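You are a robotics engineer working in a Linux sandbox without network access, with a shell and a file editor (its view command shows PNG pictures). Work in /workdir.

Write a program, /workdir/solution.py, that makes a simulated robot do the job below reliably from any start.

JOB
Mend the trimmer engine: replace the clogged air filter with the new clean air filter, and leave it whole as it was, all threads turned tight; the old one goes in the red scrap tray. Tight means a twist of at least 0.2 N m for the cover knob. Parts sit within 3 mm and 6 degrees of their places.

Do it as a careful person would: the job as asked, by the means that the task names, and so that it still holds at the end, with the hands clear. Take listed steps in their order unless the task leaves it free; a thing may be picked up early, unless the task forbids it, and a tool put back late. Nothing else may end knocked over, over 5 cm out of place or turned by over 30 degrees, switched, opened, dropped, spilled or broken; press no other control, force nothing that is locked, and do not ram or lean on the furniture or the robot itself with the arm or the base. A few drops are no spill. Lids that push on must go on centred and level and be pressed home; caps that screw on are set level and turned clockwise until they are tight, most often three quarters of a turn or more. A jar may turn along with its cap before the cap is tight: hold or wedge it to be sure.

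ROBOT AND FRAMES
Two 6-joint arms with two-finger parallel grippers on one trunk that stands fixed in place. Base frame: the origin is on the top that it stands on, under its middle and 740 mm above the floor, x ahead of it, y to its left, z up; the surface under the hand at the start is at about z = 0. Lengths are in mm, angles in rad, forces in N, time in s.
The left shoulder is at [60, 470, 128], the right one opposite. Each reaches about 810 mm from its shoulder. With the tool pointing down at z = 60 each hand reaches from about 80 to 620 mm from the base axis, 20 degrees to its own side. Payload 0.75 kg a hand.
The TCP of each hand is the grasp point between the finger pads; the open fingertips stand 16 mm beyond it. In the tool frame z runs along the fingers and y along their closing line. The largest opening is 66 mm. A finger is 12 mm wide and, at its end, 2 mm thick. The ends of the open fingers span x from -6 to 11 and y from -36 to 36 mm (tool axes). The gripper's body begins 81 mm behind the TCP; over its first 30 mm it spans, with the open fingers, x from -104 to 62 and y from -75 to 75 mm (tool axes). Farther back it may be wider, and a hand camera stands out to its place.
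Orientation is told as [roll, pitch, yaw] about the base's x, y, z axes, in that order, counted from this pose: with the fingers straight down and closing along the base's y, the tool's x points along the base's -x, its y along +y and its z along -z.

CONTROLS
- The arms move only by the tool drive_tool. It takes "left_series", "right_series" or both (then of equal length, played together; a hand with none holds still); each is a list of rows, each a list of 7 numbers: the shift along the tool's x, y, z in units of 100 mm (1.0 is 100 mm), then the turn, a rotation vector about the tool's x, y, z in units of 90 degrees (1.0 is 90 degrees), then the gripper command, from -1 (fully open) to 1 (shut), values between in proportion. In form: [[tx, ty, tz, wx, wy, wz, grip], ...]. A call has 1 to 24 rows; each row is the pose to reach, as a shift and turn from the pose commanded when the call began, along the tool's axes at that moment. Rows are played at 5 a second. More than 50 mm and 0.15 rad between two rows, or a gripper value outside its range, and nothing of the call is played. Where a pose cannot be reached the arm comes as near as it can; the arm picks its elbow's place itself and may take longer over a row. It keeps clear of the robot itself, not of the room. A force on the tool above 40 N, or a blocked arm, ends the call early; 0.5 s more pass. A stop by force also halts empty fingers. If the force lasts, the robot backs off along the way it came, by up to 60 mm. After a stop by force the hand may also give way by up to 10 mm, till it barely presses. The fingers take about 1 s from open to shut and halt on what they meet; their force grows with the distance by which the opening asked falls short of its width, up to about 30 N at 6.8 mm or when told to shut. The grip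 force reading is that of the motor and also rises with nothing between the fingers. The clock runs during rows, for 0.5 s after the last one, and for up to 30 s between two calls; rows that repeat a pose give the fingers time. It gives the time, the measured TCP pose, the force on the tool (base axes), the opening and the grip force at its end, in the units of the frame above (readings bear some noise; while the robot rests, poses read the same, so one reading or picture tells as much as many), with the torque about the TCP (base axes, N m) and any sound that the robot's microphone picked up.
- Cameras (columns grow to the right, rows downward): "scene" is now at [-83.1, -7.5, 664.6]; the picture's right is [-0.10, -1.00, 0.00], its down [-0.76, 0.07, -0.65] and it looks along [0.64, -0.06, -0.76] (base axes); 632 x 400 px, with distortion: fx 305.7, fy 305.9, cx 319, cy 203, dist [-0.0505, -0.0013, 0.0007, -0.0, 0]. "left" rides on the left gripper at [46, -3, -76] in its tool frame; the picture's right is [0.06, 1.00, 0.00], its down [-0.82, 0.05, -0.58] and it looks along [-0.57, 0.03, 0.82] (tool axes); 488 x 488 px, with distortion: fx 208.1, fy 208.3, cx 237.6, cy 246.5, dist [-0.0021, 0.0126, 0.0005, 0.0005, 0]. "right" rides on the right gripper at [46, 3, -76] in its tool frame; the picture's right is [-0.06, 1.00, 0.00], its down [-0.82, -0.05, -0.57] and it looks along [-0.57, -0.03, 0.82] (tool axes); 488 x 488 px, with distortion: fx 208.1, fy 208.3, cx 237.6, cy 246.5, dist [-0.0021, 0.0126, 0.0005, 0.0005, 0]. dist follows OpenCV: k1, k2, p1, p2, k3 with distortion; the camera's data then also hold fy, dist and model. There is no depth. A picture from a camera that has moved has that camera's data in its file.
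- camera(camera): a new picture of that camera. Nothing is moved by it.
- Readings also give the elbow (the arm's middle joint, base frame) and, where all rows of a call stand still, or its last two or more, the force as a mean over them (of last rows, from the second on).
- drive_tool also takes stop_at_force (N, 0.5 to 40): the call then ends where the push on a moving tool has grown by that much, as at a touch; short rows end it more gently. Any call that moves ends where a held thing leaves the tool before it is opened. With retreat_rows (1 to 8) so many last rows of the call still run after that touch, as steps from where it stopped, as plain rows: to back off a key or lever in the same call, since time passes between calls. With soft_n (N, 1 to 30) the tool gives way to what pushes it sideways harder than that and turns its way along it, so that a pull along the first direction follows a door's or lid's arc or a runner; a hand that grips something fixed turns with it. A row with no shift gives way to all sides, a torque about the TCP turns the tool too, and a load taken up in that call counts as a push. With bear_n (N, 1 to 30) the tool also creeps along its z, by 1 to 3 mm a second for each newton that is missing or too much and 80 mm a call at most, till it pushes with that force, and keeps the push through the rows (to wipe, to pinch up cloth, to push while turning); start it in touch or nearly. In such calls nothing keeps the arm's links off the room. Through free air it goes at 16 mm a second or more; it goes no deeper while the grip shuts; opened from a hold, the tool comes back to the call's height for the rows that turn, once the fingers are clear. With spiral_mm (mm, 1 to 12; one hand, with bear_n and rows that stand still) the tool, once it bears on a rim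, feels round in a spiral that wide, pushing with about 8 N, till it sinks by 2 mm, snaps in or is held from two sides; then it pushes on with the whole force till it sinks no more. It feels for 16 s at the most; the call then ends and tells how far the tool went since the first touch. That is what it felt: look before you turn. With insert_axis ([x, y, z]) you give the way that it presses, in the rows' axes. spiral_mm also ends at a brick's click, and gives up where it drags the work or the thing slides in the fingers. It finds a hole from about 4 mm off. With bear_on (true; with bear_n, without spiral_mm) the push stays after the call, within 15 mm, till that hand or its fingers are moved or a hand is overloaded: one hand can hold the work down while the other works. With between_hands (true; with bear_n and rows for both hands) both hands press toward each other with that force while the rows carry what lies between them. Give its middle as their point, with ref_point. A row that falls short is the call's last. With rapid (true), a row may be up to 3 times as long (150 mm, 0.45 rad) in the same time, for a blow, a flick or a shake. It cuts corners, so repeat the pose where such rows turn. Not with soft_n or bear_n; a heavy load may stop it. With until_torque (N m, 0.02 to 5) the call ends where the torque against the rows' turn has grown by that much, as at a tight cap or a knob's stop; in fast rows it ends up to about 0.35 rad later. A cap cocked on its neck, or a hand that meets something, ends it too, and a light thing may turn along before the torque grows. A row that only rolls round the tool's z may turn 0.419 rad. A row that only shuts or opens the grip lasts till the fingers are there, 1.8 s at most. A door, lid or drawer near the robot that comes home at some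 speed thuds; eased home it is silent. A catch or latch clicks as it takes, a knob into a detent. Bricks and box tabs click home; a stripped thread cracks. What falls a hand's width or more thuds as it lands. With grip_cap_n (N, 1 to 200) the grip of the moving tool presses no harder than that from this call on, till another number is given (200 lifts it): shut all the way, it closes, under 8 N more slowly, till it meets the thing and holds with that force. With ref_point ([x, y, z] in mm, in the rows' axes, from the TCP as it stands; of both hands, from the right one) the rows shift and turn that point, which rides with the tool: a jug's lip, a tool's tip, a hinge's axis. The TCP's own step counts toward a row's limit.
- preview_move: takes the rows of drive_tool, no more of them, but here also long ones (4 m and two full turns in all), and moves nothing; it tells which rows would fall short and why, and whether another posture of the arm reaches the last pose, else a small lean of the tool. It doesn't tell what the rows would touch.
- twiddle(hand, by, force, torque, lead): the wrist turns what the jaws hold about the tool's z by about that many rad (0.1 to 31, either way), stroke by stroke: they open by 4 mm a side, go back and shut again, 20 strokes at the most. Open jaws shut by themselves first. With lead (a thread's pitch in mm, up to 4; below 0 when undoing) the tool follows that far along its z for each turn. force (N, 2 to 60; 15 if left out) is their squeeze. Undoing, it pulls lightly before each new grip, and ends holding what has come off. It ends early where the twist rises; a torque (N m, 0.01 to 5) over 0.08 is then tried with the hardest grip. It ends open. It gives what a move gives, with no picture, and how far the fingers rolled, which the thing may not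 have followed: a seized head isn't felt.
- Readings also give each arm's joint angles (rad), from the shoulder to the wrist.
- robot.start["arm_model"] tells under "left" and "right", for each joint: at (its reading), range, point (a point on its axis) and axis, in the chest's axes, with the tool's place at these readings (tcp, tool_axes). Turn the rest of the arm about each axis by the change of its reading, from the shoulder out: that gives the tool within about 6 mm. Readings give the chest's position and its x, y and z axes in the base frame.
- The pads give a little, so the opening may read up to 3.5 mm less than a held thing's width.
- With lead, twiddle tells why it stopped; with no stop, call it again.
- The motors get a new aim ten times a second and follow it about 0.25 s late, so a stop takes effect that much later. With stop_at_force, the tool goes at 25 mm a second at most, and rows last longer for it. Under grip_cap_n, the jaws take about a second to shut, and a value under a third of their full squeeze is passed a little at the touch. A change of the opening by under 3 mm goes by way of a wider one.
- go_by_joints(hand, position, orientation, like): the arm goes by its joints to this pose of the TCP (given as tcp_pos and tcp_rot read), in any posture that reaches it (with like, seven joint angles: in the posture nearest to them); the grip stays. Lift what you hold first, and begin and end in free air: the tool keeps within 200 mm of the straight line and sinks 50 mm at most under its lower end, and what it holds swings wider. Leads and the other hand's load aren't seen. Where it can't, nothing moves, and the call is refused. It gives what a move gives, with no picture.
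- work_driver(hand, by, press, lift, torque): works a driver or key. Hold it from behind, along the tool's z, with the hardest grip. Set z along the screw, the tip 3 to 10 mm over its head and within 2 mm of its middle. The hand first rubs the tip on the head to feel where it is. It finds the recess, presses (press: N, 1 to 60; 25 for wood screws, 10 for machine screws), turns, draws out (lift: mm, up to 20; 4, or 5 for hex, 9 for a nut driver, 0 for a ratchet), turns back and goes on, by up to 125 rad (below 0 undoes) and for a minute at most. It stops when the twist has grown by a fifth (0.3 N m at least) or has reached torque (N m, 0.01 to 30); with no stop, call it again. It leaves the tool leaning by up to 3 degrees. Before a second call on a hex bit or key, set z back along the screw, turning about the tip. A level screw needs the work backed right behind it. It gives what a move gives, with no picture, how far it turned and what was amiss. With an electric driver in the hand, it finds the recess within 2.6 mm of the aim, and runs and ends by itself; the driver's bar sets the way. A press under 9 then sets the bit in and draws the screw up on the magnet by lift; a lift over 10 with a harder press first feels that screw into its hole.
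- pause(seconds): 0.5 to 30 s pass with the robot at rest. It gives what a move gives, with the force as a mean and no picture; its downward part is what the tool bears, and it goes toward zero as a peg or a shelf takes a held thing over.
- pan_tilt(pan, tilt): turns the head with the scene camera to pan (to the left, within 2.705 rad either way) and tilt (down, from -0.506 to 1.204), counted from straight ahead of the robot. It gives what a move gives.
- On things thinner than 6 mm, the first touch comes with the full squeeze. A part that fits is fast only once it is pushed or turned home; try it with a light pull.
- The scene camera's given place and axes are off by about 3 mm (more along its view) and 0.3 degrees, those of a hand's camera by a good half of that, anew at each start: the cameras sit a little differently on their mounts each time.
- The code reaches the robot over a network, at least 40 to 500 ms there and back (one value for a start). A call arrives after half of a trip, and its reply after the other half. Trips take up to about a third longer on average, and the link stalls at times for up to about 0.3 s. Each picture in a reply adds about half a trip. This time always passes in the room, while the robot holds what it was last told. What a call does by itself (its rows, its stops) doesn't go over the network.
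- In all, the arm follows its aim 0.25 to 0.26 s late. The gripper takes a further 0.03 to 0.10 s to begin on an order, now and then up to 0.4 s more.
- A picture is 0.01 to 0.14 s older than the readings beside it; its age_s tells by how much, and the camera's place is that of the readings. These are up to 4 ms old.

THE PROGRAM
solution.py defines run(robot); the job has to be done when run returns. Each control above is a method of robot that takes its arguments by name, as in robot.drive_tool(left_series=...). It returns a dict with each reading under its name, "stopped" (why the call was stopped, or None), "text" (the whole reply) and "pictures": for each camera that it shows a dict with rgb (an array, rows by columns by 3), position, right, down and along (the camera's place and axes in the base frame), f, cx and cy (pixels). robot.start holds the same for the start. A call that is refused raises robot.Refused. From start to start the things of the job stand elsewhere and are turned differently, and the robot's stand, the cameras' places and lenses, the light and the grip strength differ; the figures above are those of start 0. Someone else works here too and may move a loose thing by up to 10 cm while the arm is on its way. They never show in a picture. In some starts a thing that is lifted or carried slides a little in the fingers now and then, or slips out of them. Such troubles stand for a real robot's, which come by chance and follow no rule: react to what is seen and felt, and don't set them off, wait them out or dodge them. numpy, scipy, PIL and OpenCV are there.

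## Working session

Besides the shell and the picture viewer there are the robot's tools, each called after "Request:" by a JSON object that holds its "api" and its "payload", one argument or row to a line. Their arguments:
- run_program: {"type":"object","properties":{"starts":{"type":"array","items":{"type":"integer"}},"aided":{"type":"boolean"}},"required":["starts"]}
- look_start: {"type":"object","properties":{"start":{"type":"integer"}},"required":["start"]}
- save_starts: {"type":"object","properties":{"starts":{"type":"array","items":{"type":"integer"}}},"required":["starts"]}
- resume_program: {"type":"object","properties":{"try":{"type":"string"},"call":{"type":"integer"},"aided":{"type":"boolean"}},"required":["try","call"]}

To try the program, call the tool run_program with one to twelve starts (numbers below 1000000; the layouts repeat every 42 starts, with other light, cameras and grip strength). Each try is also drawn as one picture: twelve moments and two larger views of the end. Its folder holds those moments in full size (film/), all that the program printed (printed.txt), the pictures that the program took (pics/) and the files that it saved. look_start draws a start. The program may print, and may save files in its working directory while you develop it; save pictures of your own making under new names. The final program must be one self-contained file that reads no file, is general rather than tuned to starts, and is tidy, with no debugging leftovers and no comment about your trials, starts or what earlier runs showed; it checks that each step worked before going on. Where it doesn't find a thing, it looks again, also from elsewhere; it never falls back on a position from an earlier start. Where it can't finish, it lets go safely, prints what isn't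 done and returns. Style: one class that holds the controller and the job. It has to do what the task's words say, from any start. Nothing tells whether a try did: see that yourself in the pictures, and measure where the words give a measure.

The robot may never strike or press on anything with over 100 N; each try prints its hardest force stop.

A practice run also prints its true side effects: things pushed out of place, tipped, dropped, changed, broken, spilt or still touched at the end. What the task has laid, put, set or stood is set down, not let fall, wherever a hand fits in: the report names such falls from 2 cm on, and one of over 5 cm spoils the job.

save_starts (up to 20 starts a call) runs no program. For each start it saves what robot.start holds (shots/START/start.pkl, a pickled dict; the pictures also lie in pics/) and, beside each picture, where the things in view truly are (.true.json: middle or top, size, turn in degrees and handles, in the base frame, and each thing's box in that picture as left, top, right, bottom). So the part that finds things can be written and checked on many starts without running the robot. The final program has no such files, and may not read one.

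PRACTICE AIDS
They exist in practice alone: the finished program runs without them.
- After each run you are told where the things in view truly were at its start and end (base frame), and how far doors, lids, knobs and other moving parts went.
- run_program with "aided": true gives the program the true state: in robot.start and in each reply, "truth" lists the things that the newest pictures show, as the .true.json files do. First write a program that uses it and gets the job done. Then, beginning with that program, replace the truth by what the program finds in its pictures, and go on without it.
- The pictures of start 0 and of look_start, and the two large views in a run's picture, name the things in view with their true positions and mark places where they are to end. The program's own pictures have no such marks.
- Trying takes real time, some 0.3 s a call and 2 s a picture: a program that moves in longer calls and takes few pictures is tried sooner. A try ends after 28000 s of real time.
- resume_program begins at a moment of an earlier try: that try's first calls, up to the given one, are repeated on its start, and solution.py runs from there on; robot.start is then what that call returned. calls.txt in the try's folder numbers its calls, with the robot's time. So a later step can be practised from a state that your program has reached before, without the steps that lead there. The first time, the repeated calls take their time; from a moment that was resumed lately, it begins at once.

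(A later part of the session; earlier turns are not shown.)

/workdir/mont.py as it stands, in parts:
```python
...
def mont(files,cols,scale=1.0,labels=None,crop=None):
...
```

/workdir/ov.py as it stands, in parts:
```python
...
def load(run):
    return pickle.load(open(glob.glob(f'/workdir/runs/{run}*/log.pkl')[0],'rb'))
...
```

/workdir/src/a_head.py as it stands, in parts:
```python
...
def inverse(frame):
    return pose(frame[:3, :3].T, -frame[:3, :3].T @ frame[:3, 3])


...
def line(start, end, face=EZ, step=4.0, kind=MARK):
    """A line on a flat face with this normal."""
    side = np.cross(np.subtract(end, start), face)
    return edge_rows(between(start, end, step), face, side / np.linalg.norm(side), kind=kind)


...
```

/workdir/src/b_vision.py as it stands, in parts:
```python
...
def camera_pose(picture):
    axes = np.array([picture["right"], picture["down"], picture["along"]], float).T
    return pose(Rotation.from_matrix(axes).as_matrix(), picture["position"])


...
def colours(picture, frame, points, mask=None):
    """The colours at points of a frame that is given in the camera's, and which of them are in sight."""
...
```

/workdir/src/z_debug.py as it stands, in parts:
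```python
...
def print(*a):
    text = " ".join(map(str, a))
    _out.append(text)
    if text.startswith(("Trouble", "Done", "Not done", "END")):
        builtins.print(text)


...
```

```bash
cd /workdir; cat > tr.py <<'E'
# tr.py RUN [k-th trouble] [lines before] [lines after]
import sys,glob
L=open(glob.glob(f'runs/{sys.argv[1]}/debug.txt')[0]).read().split('\n')
k,b,a=[int(x) for x in (sys.argv[2:]+['0','14','0'][len(sys.argv)-2:])]
i=[i for i,l in enumerate(L) if l.startswith('Trouble')][k]
print('\n'.join(l[:190] for l in L[max(0,i-b):i+a+1]))
E
for s in 2 9; do echo == $s; python3 tr.py 019_start$s $((s==9)) 12; done; echo == 40; python3 tr.py 019_start40 0 8;  python3 tr.py 019_start40 1 5
```

```text
== 2
    d171 t280 l to [163.  95. 221.] err [-0.73 -0.67 -4.05] [-0.05  0.17  0.54] F [-0.4, 1.4, 1.4] w 59.2 n 2 
    p172 cover/left sup 0.89 n 116 strain 0 [-0.01  0.02  0.02] [ 0.01 -0.02 -0.01]
    p172 engine/ sup 0.93 n 50 strain 0 [ 0.21  0.05 -0.12] [ 0.04 -0.02  0.06]
      = cover [ 0.26 -0.88 53.07] [ 0.17 -0.06] yaw -0.6 inhand [  0.51   0.36 -12.49] [0.1  0.39] TE [178.0, 41.0] -74.0 T cover [164.0, 92.0, 210.0] -74.0 0 est [162.98  94.26 210.25]
    d173 t282 l to [163.  95. 196.] err [-0.26  0.41 -3.24] [ 0.24 -0.22  0.13] F [-0.8, -1.4, 2.6] w 59.2 n 6 
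    p174 cover/left sup 0.91 n 116 strain 0 [ 0.01 -0.03  0.  ] [-0.03  0.04  0.  ]
    p174 engine/ sup 0.86 n 39 strain 1 [-0.48  0.07 -0.2 ] [ 0.03 -0.    0.02]
      = cover [-0.07 -0.12 28.9 ] [-0.26  0.29] yaw -0.1 inhand [  0.48   0.37 -12.5 ] [0.13 0.42] TE [178.0, 41.0] -74.0 T cover [164.0, 93.0, 186.0] -74.0 0 est [163.43  95.04 186.09]
    d175 t285 l to [163.  95. 180.] err [ 0.82  1.61 -1.26] [ 0.25  0.05 -0.46] F [-0.7, -1.5, 2.4] w 59.2 n 9 
    p176 cover/left sup 0.88 n 116 strain 0 [-0.   -0.    0.02] [ 0.07  0.04 -0.03]
    p176 engine/ sup 0.81 n 31 strain 0 [-0.1   0.1  -0.04] [0.03 0.01 0.  ]
      = cover [-1.25  1.24 14.75] [0.11 0.29] yaw 0.4 inhand [  0.48   0.36 -12.52] [0.06 0.47] T cover [166.0, 94.0, 172.0] -73.0 0 est [164.49  96.62 171.95]
Trouble when trying to fit the cover: the engine isn't where it was
== 9
    d175 t274 l to [189.  88. 197.] err [ 1.16 -1.21 -0.89] [-0.13  0.03  0.12] F [0.0, -1.6, 3.2] w 59.0 n 7 
    p176 cover/left sup 0.83 n 118 strain 0 [ 0.01 -0.01 -0.02] [-0.06 -0.04  0.01]
    p176 engine/ sup 0.89 n 42 strain 0 [-0.2   0.09  0.11] [-0.02 -0.01  0.06]
      = cover [ 1.71  0.48 31.01] [-0.03 -0.16] yaw -0.1 inhand [  0.57   0.42 -12.25] [0.28 0.51] TE [214.0, 39.0] -65.0 T cover [194.0, 86.0, 188.0] -65.0 1 est [190.66  87.17 189.17]
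    d177 t276 l to [189.  89. 194.] err [ 0.67 -0.28 -1.76] [ 0.13 -0.   -0.37] F [4.4, -10.4, 2.3] w 59.0 n 1 
    p178 cover/left sup 0.86 n 118 strain 0 [ 0.   -0.04 -0.03] [-0.02  0.02 -0.  ]
    p178 engine/ sup 0.88 n 36 strain 0 [-0.25 -0.   -0.11] [-0.01 -0.    0.03]
      = cover [ 0.69  0.46 27.76] [-0.02  0.15] yaw 0.4 inhand [  0.54   0.42 -12.22] [0.3  0.53] TE [214.0, 39.0] -65.0 T cover [194.0, 87.0, 184.0] -65.0 0 est [190.12  88.27 185.92]
    d179 t278 l to [189.  89. 181.] err [1.5  0.1  2.41] [-0.43  0.12  0.2 ] F [3.5, -8.8, 1.5] w 59.0 n 8 
    p180 cover/left sup 0.87 n 118 strain 0 [ 0.01 -0.02 -0.02] [-0.01  0.01 -0.02]
    p180 engine/ sup 0.91 n 31 strain 0 [-0.21  0.07 -0.2 ] [0.01 0.01 0.03]
      = cover [ 0.46  1.35 18.39] [ 0.11 -0.42] yaw -0.2 inhand [  0.51   0.43 -12.19] [0.31 0.54] T cover [195.0, 88.0, 175.0] -65.0 1 est [190.95  88.7  176.55]
Trouble when trying to fit the cover: the engine isn't where it was
== 40
    p106 old/left sup 0.91 n 163 strain 0 [0.76 0.6  0.14] [-0.16 -0.13 -0.19]
    p106 engine/ sup 0.82 n 113 strain 1 [-0.06 -0.4  -0.19] [-0.11 -0.09 -0.08]
      = old [-0.57  0.96 54.8 ] [-0.06  0.31] yaw -0.3 inhand [-2.73  0.36  6.65] [-19.52  -0.44] TE [317.0, 117.0] -43.0 T old [279.0, 156.0, 204.0] -44.0 0 est [281.58 159.08 203.42]
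    d108 t181 l to [281. -33. 170.] err [ 1.53 -1.82  4.58] [-0.18 -0.75  0.22] F [0.1, -1.0, 3.5] w 44.2 n 24 
    p109 old/left sup 0.84 n 163 strain 0 [-0.06 -0.13 -0.05] [ 0.17 -0.03  0.15]
    p109 engine/ sup 0.76 n 73 strain 2 [ 1.5   2.31 -0.33] [ 0.07 -0.11 -0.  ]
    p109 tray/ sup 0.94 n 27 strain 0 [ 2.41  0.17 -0.07] [-0.01 -0.    0.03]
      = inhand [-2.59  0.42  6.65] [-19.36  -0.41] TE [317.0, 117.0] -43.0 T old [276.0, -36.0, 159.0] -157.0 19 est [281.82 -33.32 157.83]
Trouble when trying to put the clogged filter in the red tray: the tray isn't where it was
    d116 t198 l to [281. -33. 170.] err [ 2.54 -1.43  0.56] [-0.61  0.08 -0.02] F [-3.9, 9.2, -2.1] w 44.2 n 25 
    p117 old/left sup 0.84 n 163 strain 0 [-0.01 -0.02  0.07] [-0.03 -0.03 -0.01]
    p117 engine/ sup 0.78 n 72 strain 0 [-0.07 -1.4  -0.48] [-0.02  0.05  0.47]
    p117 tray/ sup 0.92 n 27 strain 0 [ 3.24  0.22 -0.13] [ 0.05 -0.03  0.24]
      = inhand [-2.6   0.43  6.58] [-19.39  -0.38] TE [317.0, 117.0] -43.0 T old [277.0, -36.0, 155.0] -157.0 20 est [283.52 -32.69 154.12]
Trouble when trying to put the clogged filter in the red tray: the tray isn't where it was
```

```bash
cd /workdir; echo == 36; python3 tr.py 019_start36 0 16 32; echo; python3 tr.py 019_start36 1 10 14
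```

```text
== 36
    p165 engine/ sup 0.00 n 0 strain 0 [0. 0. 0.] [0. 0. 0.]
    p165 cover/table sup 0.88 n 138 strain 0 [-0.05  0.07 -0.12] [ 0.03 -0.12  0.06]
      = T cover [483.0, 189.0, 19.0] -158.0 0 est [492.84 190.85  19.95]
    d166 t263 l to [493. 191.  28.] err [-1.24  1.22 -4.43] [ 0.2   0.29 -0.32] F [1.7, -1.5, 3.1] w 66.0 n 5 
    d167 t264 l to [493. 191.  28.] err [ 0.73 -0.25 -0.3 ] [ 0.08  0.16 -0.01] F [-2.5, 1.2, -4.3] w 66.0 n 1 
    p168 engine/ sup 0.00 n 0 strain 0 [0. 0. 0.] [0. 0. 0.]
    p168 cover/table sup 0.80 n 127 strain 1 [-0.34  0.2   0.06] [-0.17 -0.21  0.11]
      = T cover [483.0, 189.0, 19.0] -158.0 0 est [493.01 190.81  19.95]
[lift_off left cover] n=169 t=265
    d170 t268 l to [494. 190.  63.] err [-1.67  0.55 -3.66] [0.31 0.38 0.27] F [1.7, -0.7, -6.6] w 60.5 n 8 
    p171 cover/left sup 0.48 n 130 strain 23 [ 1.48  0.92 -5.98] [-1.53 -6.91  0.04]
    p171 cover/left sup 0.86 n 137 strain 16 [ -1.99   1.2  -20.04] [-2.31 -3.57  0.08]
    p171 engine/ sup 0.00 n 0 strain 0 [0. 0. 0.] [0. 0. 0.]
      = inhand [-0.55  1.43  9.2 ] [-2.25  3.63] T cover [480.0, 189.0, 26.0] -151.0 5 est [492.04 191.38  31.3 ]
[thread_on cover] n=171 t=268
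    ! 172 ['stopped in row 1 (left hand): the held thing left the tool; the commanded pose is now the measured one']
Trouble when trying to fit the cover: the cover has left the fingers
STEP draw the hands back at n=172 t=269 cpu=33 wall=378
[draw_back ] n=172 t=269
    d174 t273 l to [494. 191. 124.] err [-1.78  0.4  -0.42] [0.2  0.2  0.33] F [1.3, -0.3, -4.9] w 66.1 n 7 
STEP find the cover at n=174 t=273 cpu=33 wall=380
[search cover] n=174 t=273
    d175 t274 l to [479. 201. 200.] err [-1.37 -0.76  1.11] [ 0.1  -0.22 -0.19] F [2.7, -1.8, -3.9] w 66.1 n 6 
    p176 engine/ sup 0.87 n 76 strain 2 [ 0.53 -1.33  0.56] [-0.05 -0.04 -0.09]
   places [(np.float64(0.94), array([490., 190.])), (np.float64(0.62), array([379., 275.])), (np.float64(0.51), array([380., 254.])), (np.float64(0.25), array([495., 195.]))]
[visit cover] n=176 t=274
    d177 t277 l to [473. 201. 130.] err [1.93 3.21 2.61] [-0.21 -0.47 -0.15] F [3.0, -1.2, 3.0] w 66.1 n 3 
    p178 engine/ sup 0.69 n 40 strain 0 [0.15 0.25 0.05] [ 0.07 -0.07 -0.05]
    p178 cover/table sup 0.93 n 137 strain 0 [-0.6  -1.7  -0.28] [-0.09 -0.04  0.19]
      = TE [328.0, 17.0] -69.0 T cover [479.0, 190.0, 19.0] -142.0 0 est [489.1  191.24  18.84]
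STEP fit the cover at n=178 t=277 cpu=34 wall=387
[plan cover] n=178 t=277
   -> ['left', ([0.0, 0.0, -11.0], 0, [0.0, 0.0]), ([320.0, 66.0, 176.0], -69, [0.0, 0.0]), True] 0.0s
[reach_for left cover] n=178 t=277
    d179 t278 l to [489. 191. 102.] err [ 0.43 -0.91  0.26] [ 0.12 -0.28  0.05] F [-9.1, 7.1, -1.7] w 66.1 n 3 
    p180 engine/ sup 0.79 n 20 strain 1 [-0.36 -0.24  0.25] [-0.04  0.02 -0.02]
    p180 cover/table sup 0.92 n 138 strain 0 [-0.3  -0.54  0.17] [-0.11 -0.06  0.03]
      = T cover [479.0, 190.0, 19.0] -142.0 0 est [489.06 191.79  18.93]
    d181 t280 l to [489. 192.  53.] err [-2.1  -0.86 -0.27] [-0.23 -0.11  0.27] F [1.7, -0.9, 2.6] w 66.1 n 3 
    p182 engine/ sup 0.00 n 0 strain 0 [0. 0. 0.] [0. 0. 0.]
    p182 cover/table sup 0.86 n 138 strain 2 [-0.53 -0.25  0.69] [0.07 0.01 0.09]
      = T cover [479.0, 190.0, 19.0] -142.0 0 est [489.14 192.12  19.09]
    d183 t281 l to [489. 192.  53.] err [-2.56 -0.58 -4.56] [-0.17  0.34  0.37] F [-9.9, 5.2, -0.6] w 66.1 n 1 
    p184 engine/ sup 0.00 n 0 strain 0 [0. 0. 0.] [0. 0. 0.]
    p184 cover/table sup 0.86 n 138 strain 0 [-0.13 -0.02 -0.12] [ 0.06 -0.01 -0.06]
      = T cover [479.0, 190.0, 19.0] -142.0 0 est [489.14 192.16  19.06]
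    d185 t283 l to [489. 192.  53.] err [ 1.12 -0.63  2.68] [ 0.19  0.06 -0.13] F [0.6, 0.0, -5.0] w 66.1 n 1 
    p186 engine/ sup 0.00 n 0 strain 0 [0. 0. 0.] [0. 0. 0.]
    p186 cover/table sup 0.85 n 138 strain 0 [0.05 0.06 0.05] [-0.06 -0.13  0.  ]

    p195 engine/ sup 0.00 n 0 strain 0 [0. 0. 0.] [0. 0. 0.]
    p195 cover/table sup 0.79 n 127 strain 0 [-0.14  0.01  0.16] [-0.1  -0.14  0.01]
      = T cover [479.0, 190.0, 19.0] -142.0 0 est [489.37 192.13  19.16]
[lift_off left cover] n=196 t=292
    d197 t294 l to [489. 192.  62.] err [ 1.77 -1.12 -0.71] [-0.06  0.1   0.07] F [0.4, -1.0, -6.0] w 59.0 n 7 
    p198 cover/left sup 0.82 n 118 strain 0 [ 0.14 -0.16  0.08] [ 0.11 -0.18 -0.04]
    p198 engine/ sup 0.00 n 0 strain 0 [0. 0. 0.] [0. 0. 0.]
      = inhand [ -0.51   0.27 -11.49] [ 0.3  -0.21] T cover [480.0, 189.0, 54.0] -142.0 0 est [490.9  191.    53.53]
[thread_on cover] n=198 t=294
    ! 199 ['stopped in row 8 (left hand): the held thing left the tool; the commanded pose is now the measured one']
Trouble when trying to fit the cover: the cover has left the fingers
STEP draw the hands back at n=199 t=296 cpu=37 wall=418
[draw_back ] n=199 t=296
    d201 t300 l to [473. 203. 269.] err [0.37 0.53 0.46] [-0.24 -0.24  0.09] F [-10.1, 6.6, -7.3] w 66.1 n 7 
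STEP find the cover at n=201 t=300 cpu=37 wall=421
[search cover] n=201 t=300
    d202 t301 l to [476. 202. 200.] err [-2.    3.22  1.7 ] [-0.13  0.2   0.15] F [10.7, -6.5, 2.1] w 66.1 n 3 
    p203 engine/ sup 0.81 n 77 strain 2 [1.38 0.36 0.9 ] [ 0.09 -0.27  0.1 ]
   places [(np.float64(0.54), array([423., 104.])), (np.float64(0.52), array([381., 275.])), (np.float64(0.5), array([380., 275.])), (np.float64(0.48), array([401., 114.]))]
[visit cover] n=203 t=301
    d204 t304 l to [409. 119. 220.] err [-4.91 -0.22  3.08] [-0.24 -0.26 -0.22] F [-9.2, 10.0, -6.5] w 66.1 n 4 
    p205 engine/ sup 0.87 n 142 strain 4 [-1.2   0.25 -0.62] [-0.14  0.17 -0.17]
    p205 cover/table sup 0.78 n 130 strain 0 [-4.68  0.19 -0.46] [ 0.01 -0.07  1.23]
      = TE [328.0, 17.0] -69.0 T cover [415.0, 108.0, 19.0] 23.0 180 est [427.4  105.95  18.67]
STEP fit the cover at n=205 t=304 cpu=39 wall=428
```

View /workdir/runs/019_start36/film.png

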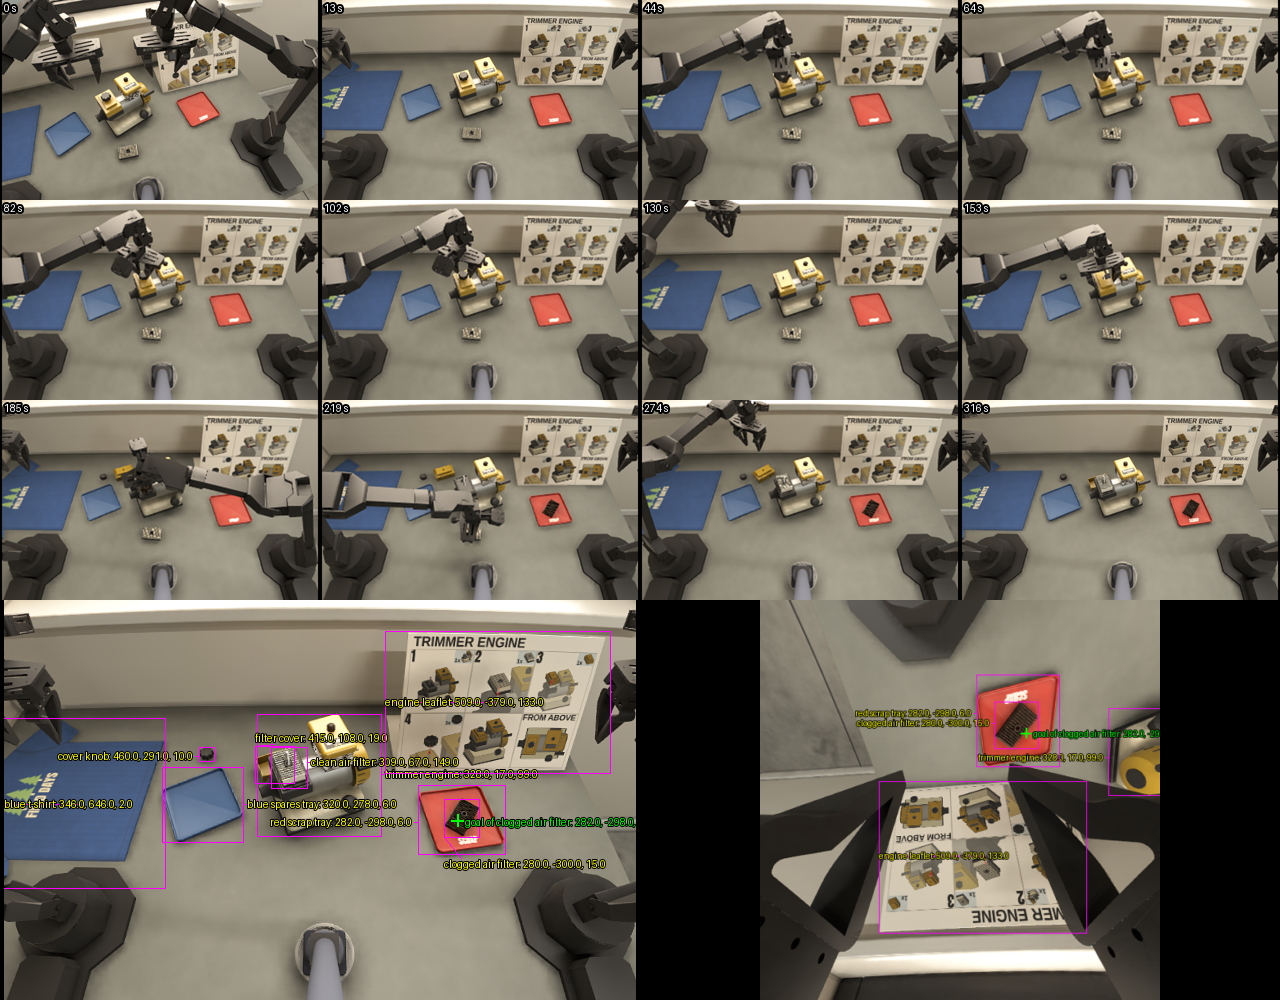

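```bash
cd /workdir; echo == 6; python3 tr.py 019_start6 0 9 16 | grep -v "engine/ sup"; echo == 14; python3 tr.py 019_start14 0 5 44 | grep -v "engine/ sup"
```

```text
== 6
    p117 new/table sup 0.93 n 196 strain 5 [-0.59  0.14 -0.85] [ 0.44 -0.04 -0.07]
      = T new [386.0, 321.0, 15.0] -95.0 0 est [389.4  320.17  14.46]
[lift_off left new] n=118 t=251
    d119 t253 l to [391. 320.  61.] err [ 0.22  0.51 -1.4 ] [-0.07 -0.05 -0.22] F [0.8, 0.4, -5.7] w 44.4 n 8 
    p120 new/left sup 0.93 n 174 strain 0 [ 0.54 -0.    0.19] [ 0.36  0.01 -0.09]
      = inhand [1.44 0.26 0.3 ] [-0.51  0.08] T new [386.0, 322.0, 49.0] -95.0 0 est [389.61 321.23  48.25]
[thread_on new] n=120 t=253
    ! 121 ['stopped in row 8 (left hand): the held thing left the tool; the commanded pose is now the measured one']
Trouble when trying to fit the clean filter: the clean filter has left the fingers
STEP draw the hands back at n=121 t=257 cpu=22 wall=326
[draw_back ] n=121 t=257
    d123 t261 l to [392. 321. 280.] err [-0.12  0.49 -1.47] [ 0.04  0.01 -0.43] F [-6.8, 4.0, -4.6] w 65.9 n 6 
STEP find the clean filter at n=123 t=261 cpu=22 wall=329
[search new] n=123 t=261
    d124 t262 l to [373. 329. 200.] err [-1.94 -0.56 -0.5 ] [ 0.45 -0.02  0.25] F [7.6, -3.9, 3.2] w 65.9 n 3 
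   places [(np.float64(0.78), array([388., 331.])), (np.float64(0.7), array([417., 328.])), (np.float64(0.64), array([401., 344.])), (np.float64(0.59), array([384., 318.]))]
[visit new] n=125 t=262
    d126 t266 l to [370. 339. 130.] err [0.27 1.47 0.82] [-0.1  -0.06 -0.09] F [0.8, -0.8, 3.5] w 65.9 n 3 
    p127 new/table sup 0.90 n 197 strain 0 [-0.72  0.03 -0.74] [ 0.21 -0.06 -0.12]
      = T new [384.0, 331.0, 15.0] -96.0 0 est [388.67 330.45  14.73]
STEP fit the clean filter at n=127 t=266 cpu=24 wall=340
[plan new] n=127 t=266
   -> ['left', ([0.0, 0.0, 2.0], 0, [0.0, 0.0]), ([250.0, 26.0, 160.0], 85, [0.0, 0.0]), True] 0.1s
== 14
    p178 cover/table sup 0.92 n 138 strain 0 [-0.35 -0.28  0.72] [-0.2  -0.05 -0.03]
      = T cover [486.0, 146.0, 19.0] 179.0 0 est [489.08 150.47  18.37]
    d179 t287 l to [489. 150.  52.] err [-1.27 -0.5   1.05] [ 0.09 -0.27  0.17] F [1.1, -0.3, 3.1] w 65.7 n 2 
    p180 cover/table sup 0.12 n 138 strain 0 [0.   0.13 0.24] [ 0.09 -0.02 -0.02]
Trouble when trying to fit the cover: the cover isn't where it was
STEP draw the hands back at n=180 t=287 cpu=37 wall=405
[draw_back ] n=180 t=287
    d182 t290 l to [488. 150. 112.] err [ 1.55  0.66 -1.77] [ 0.13  0.37 -0.17] F [1.9, -1.2, -4.8] w 65.7 n 7 
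STEP find the cover at n=182 t=290 cpu=37 wall=407
[search cover] n=182 t=290
    d183 t292 l to [473. 162. 200.] err [-0.38  0.05  4.27] [ 0.24 -0.4   0.21] F [1.4, -0.2, -4.6] w 65.7 n 8 
   places [(np.float64(0.77), array([544., 130.])), (np.float64(0.77), array([368., 211.])), (np.float64(0.61), array([378., 235.])), (np.float64(0.44), array([543., 146.]))]
[visit cover] n=184 t=292
    ! 185 ['stopped in row 4 (left hand): the force on the tool passed its limit at 40 N (the readings are from after the stop); the commanded']
    d185 t295 l to [522. 145. 130.] err [-10.04  -1.5    7.96] [-0.24  0.37  0.63] F [17.0, -11.7, 3.2] w 65.7 n 4 STOP
Trouble when trying to find the cover: the left arm was stopped on its way
STEP draw the hands back at n=185 t=295 cpu=38 wall=413
[draw_back ] n=185 t=295
    d187 t298 l to [494. 158. 197.] err [-0.06  1.71 13.82] [ 0.16 -1.36 -0.29] F [0.5, -0.2, -4.4] w 65.7 n 7 
STEP find the cover at n=187 t=298 cpu=38 wall=416
[search cover] n=187 t=298
    d188 t299 l to [473. 162. 200.] err [-0.93 -0.08  9.94] [ 0.01 -1.11  0.09] F [14.7, -10.5, 4.6] w 65.7 n 1 
   places [(np.float64(0.76), array([545., 129.])), (np.float64(0.79), array([368., 211.])), (np.float64(0.78), array([379., 230.])), (np.float64(0.71), array([381., 234.]))]
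[visit cover] n=189 t=299
    ! 190 ['stopped in row 4 (left hand): the force on the tool passed its limit at 50 N (the readings are from after the stop); the commanded']
    d190 t302 l to [522. 145. 130.] err [-10.8   -0.83   9.24] [-0.08  0.2  -0.25] F [17.3, -11.8, 4.3] w 65.7 n 4 STOP
Trouble when trying to find the cover: the left arm was stopped on its way
STEP draw the hands back at n=190 t=302 cpu=39 wall=421
[draw_back ] n=190 t=302
    d192 t304 l to [494. 159. 199.] err [-1.39  2.52 12.98] [ 0.03 -1.36 -0.25] F [1.1, -0.3, -4.8] w 65.7 n 7 
STEP find the cover at n=192 t=304 cpu=39 wall=424
[search cover] n=192 t=304
    d193 t305 l to [473. 162. 200.] err [-1.22  1.31 15.06] [-0.05 -1.41 -0.23] F [12.8, -9.8, 6.0] w 65.7 n 1 
   places [(np.float64(0.76), array([545., 129.])), (np.float64(0.79), array([379., 230.])), (np.float64(0.72), array([381., 234.])), (np.float64(0.66), array([544., 129.]))]
[visit cover] n=194 t=305
    ! 195 ['stopped in row 4 (left hand): the force on the tool passed its limit at 40 N (the readings are from after the stop); the commanded']
    d195 t308 l to [522. 145. 130.] err [-8.63 -0.86 17.33] [-0.07 -1.01  0.41] F [12.5, -9.0, 2.5] w 65.7 n 4 STOP
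Trouble when trying to find the cover: the left arm was stopped on its way
STEP draw the hands back at n=195 t=308 cpu=40 wall=430
[draw_back ] n=195 t=308
    d197 t311 l to [494. 158. 207.] err [-0.35  2.39  9.08] [ 0.11 -1.23 -0.82] F [1.8, -1.6, -4.1] w 65.7 n 7 
STEP find the cover at n=197 t=311 cpu=40 wall=432
[search cover] n=197 t=311
    d198 t312 l to [473. 162. 200.] err [-1.48  1.42 15.18] [-0.05 -1.68 -0.02] F [13.7, -9.8, 5.6] w 65.7 n 1 
   places [(np.float64(0.8), array([382., 230.])), (np.float64(0.74), array([545., 129.])), (np.float64(0.76), array([367., 210.])), (np.float64(0.74), array([381., 234.]))]
```

```bash
cd /workdir; for s in 15 31 9; do echo == $s; python3 tr.py 019_start$s 0 4 22 | grep -E "T (cover|new)|places|->|Trouble|tilted"; done; echo == 35; python3 tr.py 019_start35 0 14 1 | grep -v "engine/ sup"; python3 tr.py 019_start35 1 12 1 | grep -v "engine/ sup"
```

```text
== 15
Trouble when trying to fit the cover: the cover isn't where it was
   places [(np.float64(0.77), array([491., 192.])), (np.float64(0.32), array([506., 209.])), (np.float64(0.29), array([482., 186.])), (np.float64(0.29), array([511., 177.]))]
      = TE [293.0, 17.0] -77.0 T cover [482.0, 197.0, 19.0] -179.0 0 est [490.92 192.02  18.78]
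   -> ['left', ([0.0, 0.0, -11.0], 0, [0.0, 0.0]), ([290.0, 65.0, 176.0], -77, [0.0, 0.0]), True] 0.1s
      = T cover [482.0, 197.0, 19.0] -179.0 0 est [491.06 191.93  18.79]
== 31
Trouble when trying to fit the cover: the cover isn't where it was
   places [(np.float64(0.83), array([510., 179.])), (np.float64(0.6), array([323., 235.])), (np.float64(0.55), array([514., 188.])), (np.float64(0.38), array([323., 232.]))]
      = T cover [508.0, 180.0, 19.0] 152.0 0 est [511.66 181.2   19.28]
   -> ['left', ([0.0, 0.0, -11.0], 0, [0.0, 0.0]), ([173.0, 12.0, 176.0], -60, [0.0, 0.0]), True] 0.1s
      = T cover [508.0, 180.0, 19.0] 152.0 0 est [512.03 181.6   19.38]
== 9
      = T new [324.0, 217.0, 11.0] 94.0 0 est [319.24 219.19  10.84]
Trouble when trying to fit the clean filter: the clean filter isn't where it was
   places [(np.float64(0.73), array([243., 267.])), (np.float64(0.7), array([244., 282.])), (np.float64(0.68), array([229., 281.])), (np.float64(0.63), array([243., 267.]))]
      = TE [214.0, 39.0] -65.0 T new [248.0, 266.0, 11.0] 94.0 0 est [243.88 266.97  10.84]
   -> ['left', ([0.0, 0.0, 2.0], 0, [0.0, 0.0]), ([189.0, 89.0, 161.0], -65, [0.0, 0.0]), True] 0.1s
      = T new [248.0, 266.0, 11.0] 94.0 0 est [243.51 267.49  11.28]
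== 35
    s373 t628 spin 1.80 F [-8.2, -10.0, -4.7] M [0.13, -0.14, -0.07] w 49.5 j6 -0.92 z 209.7 
    p374 knob/engine sup 0.88 n 63 strain 1 [1.12 0.04 0.1 ] [-0.04 -0.37  0.19]
      = knob [1.12 0.04 3.98] [-0.04 -0.37] yaw 0.2 TE [319.0, -42.0] -141.0 T knob [362.0, -10.0, 190.0] -153.0 0 est [364.27 -10.25 189.97]
    d375 t630 r to [366. -12. 204.] err [-0.86  0.12 -2.25] [-0.25 -0.03 -0.21] F [6.1, 8.2, 0.5] w 49.5 n 2 
    d377 t635 r to [363. -10. 204.] err [ 0.42 -1.07 -1.69] [ 0.01  0.13 -0.04] F [-6.3, -10.2, 0.1] w 32.3 n 16 
    s377 t635 spin -1.80 F [-6.3, -10.2, 0.1] M [0.22, -0.01, 0.09] w 32.3 j6 0.929 z 202.0 
    d379 t641 r to [366. -12. 211.] err [0.46 1.37 2.7 ] [-0.09 -0.05  0.06] F [-9.1, -12.4, -5.2] w 49.6 n 16 
    s379 t641 spin 1.80 F [-9.1, -12.4, -5.2] M [0.13, -0.19, -0.12] w 49.6 j6 -0.911 z 214.1 
    p380 knob/engine sup 0.92 n 61 strain 2 [1.26 0.17 0.28] [ 0.18 -0.11 -1.5 ]
      = knob [1.26 0.17 3.98] [ 0.18 -0.11] yaw -1.5 TE [319.0, -42.0] -141.0 T knob [362.0, -10.0, 190.0] 105.0 0 est [364.22 -10.62 189.96]
    d381 t643 r to [366. -12. 204.] err [  0.91   0.8  -12.49] [-0.98  0.75  0.13] F [12.3, 16.7, 5.1] w 49.6 n 3 
    d384 t647 r to [361. -22. 232.] err [-0.11  0.25 -2.35] [-0.21  0.08  0.22] F [-8.4, -11.0, -7.0] w 65.3 n 5 
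Trouble when trying to tighten the knob: the fingers didn't close on the knob
STEP draw the hands back at n=384 t=647 cpu=68 wall=899
    p404 knob/engine sup 0.89 n 61 strain 2 [ 1.27 -0.2   0.36] [-0.03  0.02 -1.61]
      = knob [ 1.27 -0.2   4.34] [-0.03  0.02] yaw -1.6 TE [319.0, -42.0] -141.0 T knob [362.0, -10.0, 190.0] 105.0 0 est [364.54 -10.56 190.32]
    d405 t664 r to [366. -12. 204.] err [0.69 0.69 2.74] [ 0.29 -0.32  0.19] F [-9.2, -12.2, -5.6] w 49.7 n 1 
    d407 t669 r to [363. -10. 204.] err [ 2.89 -0.86  2.87] [-0.2  -0.24  0.31] F [-7.2, -14.3, -9.3] w 32.5 n 16 
    s407 t669 spin -1.80 F [-7.2, -14.3, -9.3] M [0.45, -0.13, 0.08] w 32.5 j6 0.941 z 206.9 
    d409 t675 r to [366. -12. 212.] err [-2.84  1.79  6.31] [ 0.54 -0.33 -0.25] F [-9.3, -11.5, -6.6] w 50.4 n 16 
    s409 t675 spin 1.81 F [-9.3, -11.5, -6.6] M [0.17, -0.18, -0.07] w 50.4 j6 -0.901 z 218.1 
    p410 knob/engine sup 0.91 n 61 strain 1 [ 1.12 -0.32 -0.71] [ 0.2  -0.04  0.41]
      = knob [ 1.12 -0.32  3.34] [ 0.2  -0.04] yaw 0.4 TE [319.0, -42.0] -141.0 T knob [362.0, -10.0, 190.0] -6.0 0 est [364.57 -10.41 189.33]
    d411 t677 r to [366. -12. 203.] err [-1.39 -0.68 11.39] [ 0.74 -0.71 -0.66] F [-4.2, -6.9, -5.8] w 50.4 n 4 
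    d414 t683 r to [357. -26. 258.] err [-1.35  0.06  3.55] [ 0.46 -0.44 -0.36] F [-9.4, -11.2, -7.2] w 65.8 n 5 
Trouble when trying to tighten the knob: the fingers didn't close on the knob
STEP draw the hands back at n=414 t=683 cpu=72 wall=948
```

```bash
cd /workdir; cat mont.py | head -20; rm -f v/a.png; python3 - <<'E'
import cv2,glob
from mont import mont
ims=[];lab=[]
for s in (0,2,35,6,31,14,9,27,28,40,15,36):
    f=sorted(glob.glob(f'runs/019_start{s}/pics/*scene.png'))[1]
    ims.append(cv2.resize(cv2.imread(f),None,fx=.8,fy=.8,interpolation=cv2.INTER_AREA)); lab.append(str(s))
cv2.imwrite('v/a.png',mont(ims,3,1,lab))
E
for s in 15 31; do python3 tr.py 019_start$s 0 8 0; grep -E "^\[set_down cover" -A16 runs/019_start$s/debug.txt | grep "T cover" | tail -1; done
```

```text
import sys,cv2,numpy as np
def mont(files,cols,scale=1.0,labels=None,crop=None):
    ims=[]
    for i,f in enumerate(files):
        im=cv2.imread(f) if isinstance(f,str) else f
        if crop: im=im[crop[1]:crop[3],crop[0]:crop[2]]
        im=cv2.resize(im,None,fx=scale,fy=scale,interpolation=cv2.INTER_AREA if scale<1 else cv2.INTER_CUBIC)
        if labels: cv2.putText(im,str(labels[i]),(4,16),0,0.55,(255,0,255),2)
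        ims.append(im)
    h=max(i.shape[0] for i in ims); w=max(i.shape[1] for i in ims)
    rows=(len(ims)+cols-1)//cols
    out=np.zeros((rows*h,cols*w,3),np.uint8)
    for i,im in enumerate(ims): out[i//cols*h:i//cols*h+im.shape[0],i%cols*w:i%cols*w+im.shape[1]]=im
    return out
if __name__=='__main__':
    out,cols,scale=sys.argv[1],int(sys.argv[2]),float(sys.argv[3])
    fs=sys.argv[4:]
    cv2.imwrite(out,mont(fs,cols,scale,[f.split('/')[-1][:-4] for f in fs]))
      = new [-0.36  0.22  0.66] [-0.07 -0.04] yaw -179.7 TE [293.0, 17.0] -77.0 T new [283.0, 69.0, 149.0] -76.0 0 est [289.77  65.62 149.74]
STEP fit the cover at n=140 t=264 cpu=34 wall=359
[plan cover] n=140 t=264
   -> ['left', ([0.0, 0.0, -11.0], 0, [0.0, 0.0]), ([290.0, 65.0, 176.0], -77, [0.0, 0.0]), True] 0.1s
[reach_for left cover] n=140 t=264
    d142 t272 l to [490. 190. 102.] err [-1.01  4.03 -1.06] [0.52 0.15 0.17] F [-2.5, 1.3, 1.8] w 66.0 n 26 
    p143 engine/ sup 0.70 n 19 strain 1 [-0.07 -0.56  0.9 ] [-0.06 -0.12 -0.15]
    p143 cover/table sup 0.78 n 155 strain 79 [-12.21   7.24  13.2 ] [ 1.54  1.57 -0.03]
Trouble when trying to fit the cover: the cover isn't where it was
      = T cover [482.0, 197.0, 19.0] -179.0 0 est [490.52 189.41  19.12]
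STEP fit the cover at n=165 t=265 cpu=31 wall=391
[plan cover] n=165 t=265
   -> ['left', ([0.0, 0.0, -11.0], 0, [0.0, 0.0]), ([173.0, 12.0, 176.0], -60, [0.0, 0.0]), True] 0.1s
[reach_for left cover] n=165 t=265
    d167 t274 r to [ 260. -423.  310.] err [-1.36 -0.59 -3.64] [-0.76  0.4  -0.21] F [4.5, 1.1, 3.8] w 62.2 n 34 
    d168 t277 l to [448. 191. 102.] err [-2.01 -2.5   1.88] [ 0.01  0.03 -0.06] F [-8.3, 4.7, -0.6] w 65.8 n 14 
    p169 engine/ sup 0.00 n 0 strain 0 [0. 0. 0.] [0. 0. 0.]
    p169 cover/table sup 0.30 n 148 strain 16 [-6.21 -7.36  0.51] [0.   0.13 0.32]
Trouble when trying to fit the cover: the cover isn't where it was
      = TE [195.0, -33.0] -59.0 T cover [443.0, 190.0, 19.0] 158.0 0 est [447.63 190.84  19.37]
```

View /workdir/v/a.png

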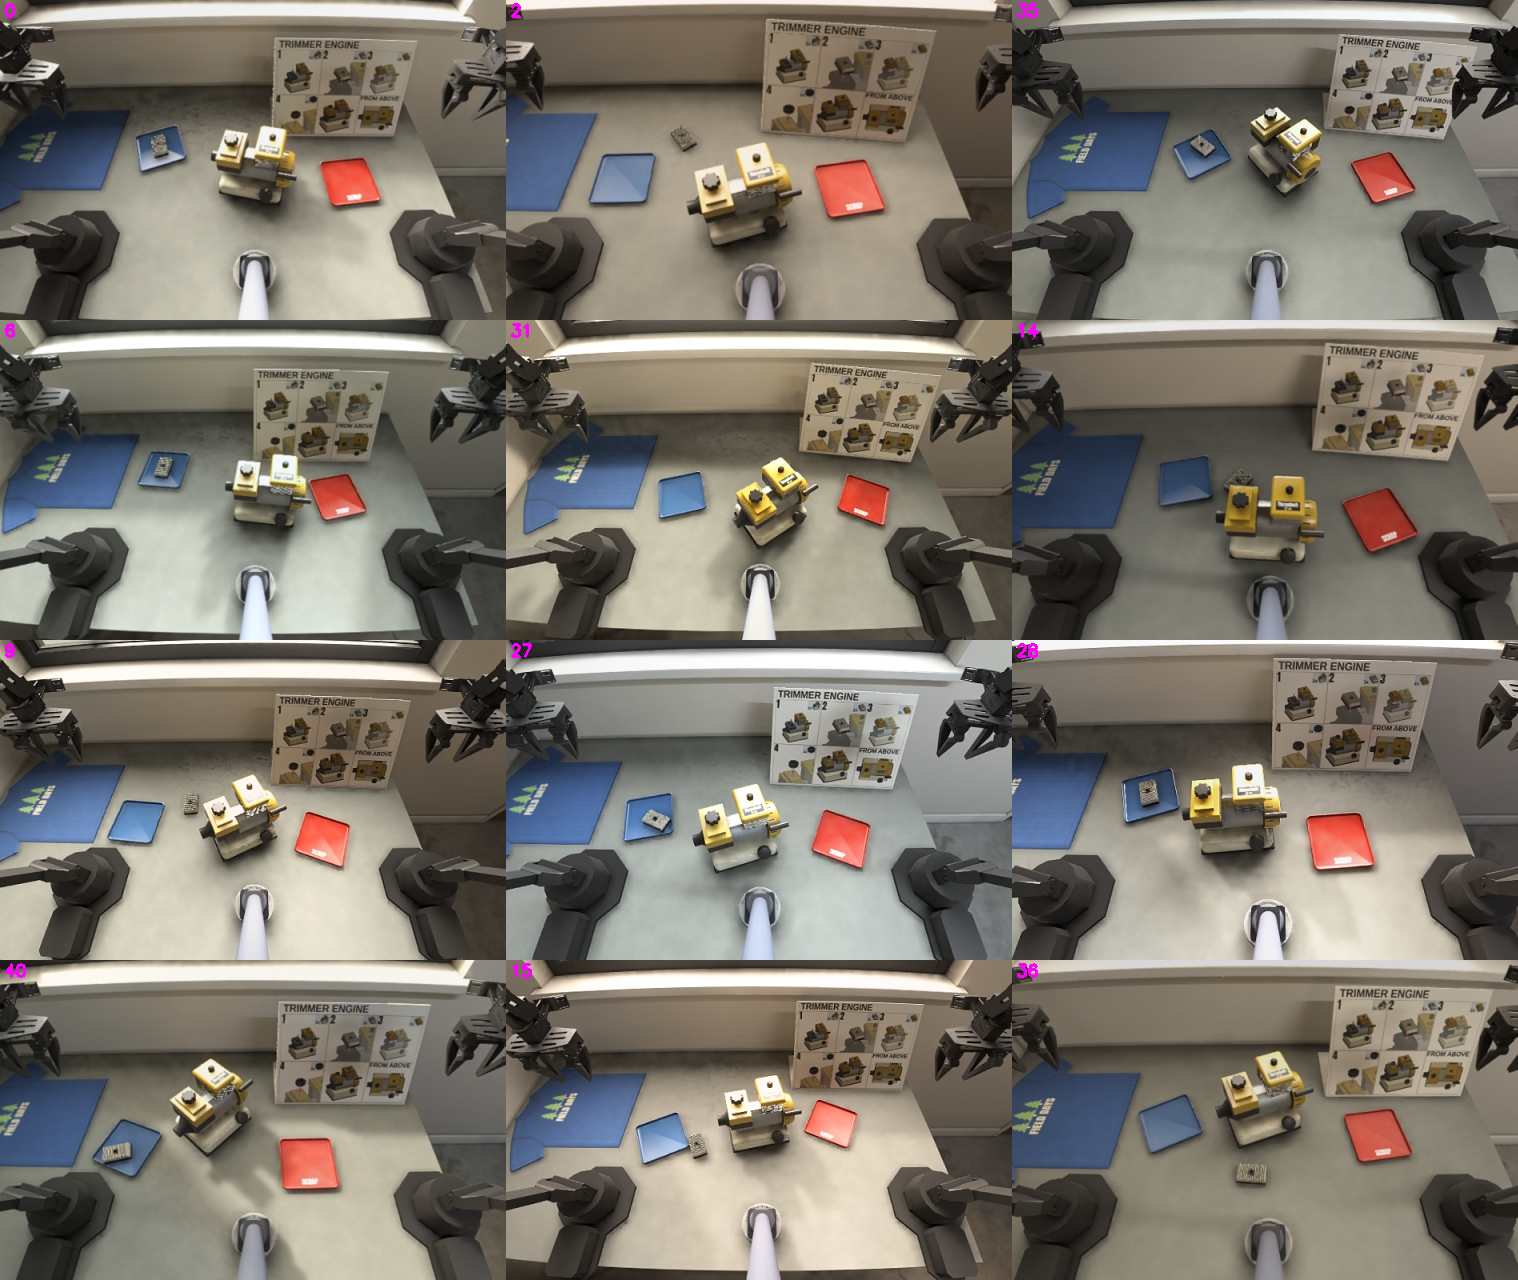

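```bash
cd /workdir; rm -f v/a.png; cat > wall.py <<'E'
from ov import *
ims=[];lab=[]
for s in (0,2,35,6,31,14,9,27,28,40,15,36):
    f=sorted(glob.glob(f'runs/019_start{s}/pics/*scene.png'))[1]
    j=json.load(open(f[:-4]+'.json')); j=j.get('camera',j); j['rgb']=cv2.imread(f)
    cam=camera_pose(j)
    xs=np.arange(1500,500,-2.0); ys=np.arange(160,40,-2.0)
    P=np.stack(np.meshgrid(xs,ys,[0.],indexing='ij'),-1)[:,:,0]
    v,k=colours(j,inverse(cam),P); v=v.astype(np.uint8).copy()
    for x in range(600,1500,100): cv2.line(v,(0,(1500-x)//2),(10,(1500-x)//2),(0,0,255)); cv2.putText(v,str(x),(12,(1500-x)//2+4),0,.35,(0,0,255))
    ims.append(v); lab.append(s)
    if s==0: print(cam[:3,3])
cv2.imwrite('v/a.png',mont(ims,12,1.6,lab))
E
python3 wall.py
```

```text
[-90.4  -0.1 654.7]
```

View /workdir/v/a.png

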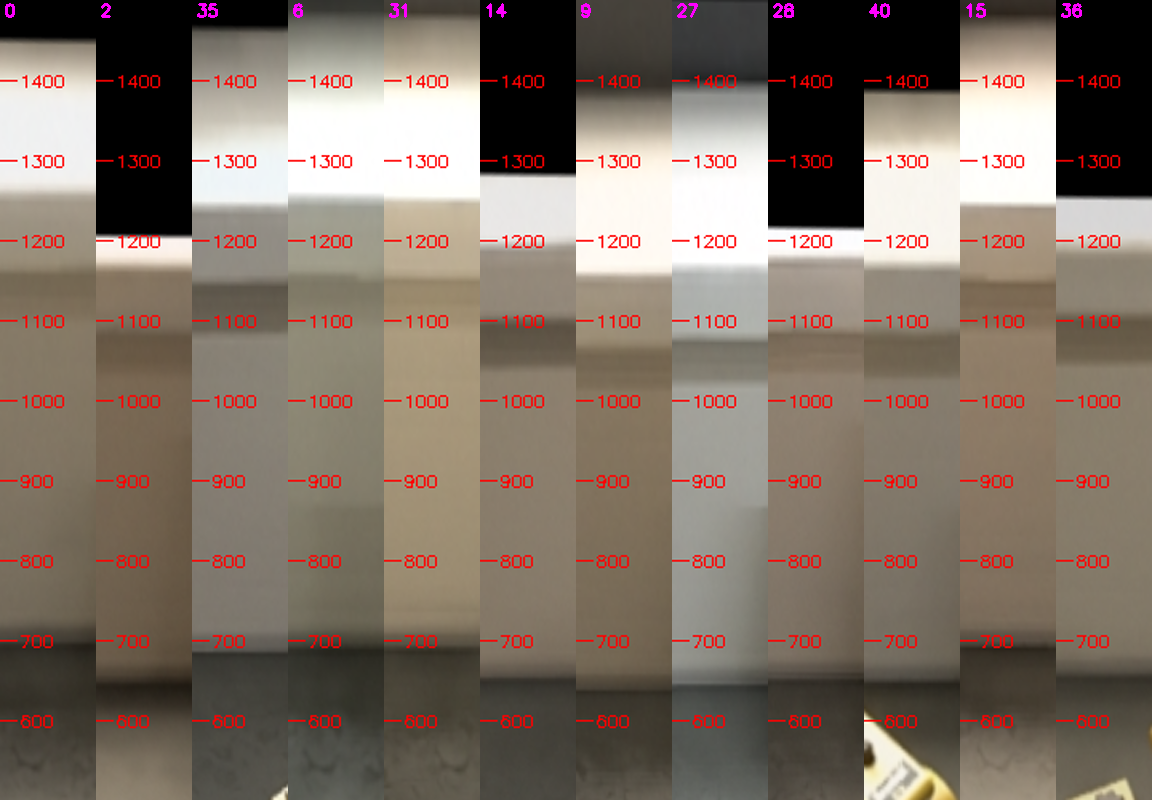

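```bash
cd /workdir; rm -f v/a.png; python3 ov.py 019_start14 1 3 178 180 184; python3 - <<'E'
from ov import *
L=load('019_start14')
for n,c,a,r in L['log']:
    if n in(183,185,190,195): print(n,r['left_tcp_pos'],r['left_tcp_rot'],r['left_elbow'],r['left_joint angles'],r['left_moment'],r['text'][:330] if n==185 else '')
E
```

```text
183 [468.2, 160.5, 207.0] [-0.071, -0.016, -0.632] [234.3, 343.3, 347.7] [0.621, 0.585, 0.0, 0.78, 0.072, 1.761, 0.002] [-0.14, -0.16, -0.02] 
185 [508.9, 141.5, 141.3] [-0.063, -0.002, -0.611] [275.6, 321.7, 289.1] [0.609, 0.824, 0.0, 0.571, 0.065, 1.747, 0.009] [0.15, 0.17, 0.0] time: 295.1
left_tcp_pos: [508.9, 141.5, 141.3]
left_tcp_rot: [-0.063, -0.002, -0.611]
left_wrist_force: [17.0, -11.7, 3.2]
left_moment: [0.15, 0.17, 0.0]
left_width: 65.7
left_gripper_force: 0.1
left_joint angles: [0.609, 0.824, 0.0, 0.571, 0.065, 1.747, 0.009]
left_elbow: [275.6, 321.7, 289.1]
right_tcp_pos: [259.0, -429.3, 31
190 [508.1, 142.2, 142.6] [-0.066, -0.004, -0.595] [272.6, 322.7, 292.2] [0.607, 0.813, 0.0, 0.588, 0.066, 1.738, 0.023] [0.17, 0.04, -0.03] 
195 [510.4, 142.4, 150.7] [-0.066, -0.026, -0.606] [274.5, 324.4, 291.0] [0.606, 0.803, 0.0, 0.579, 0.068, 1.735, 0.009] [0.02, -0.1, 0.04] 
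```

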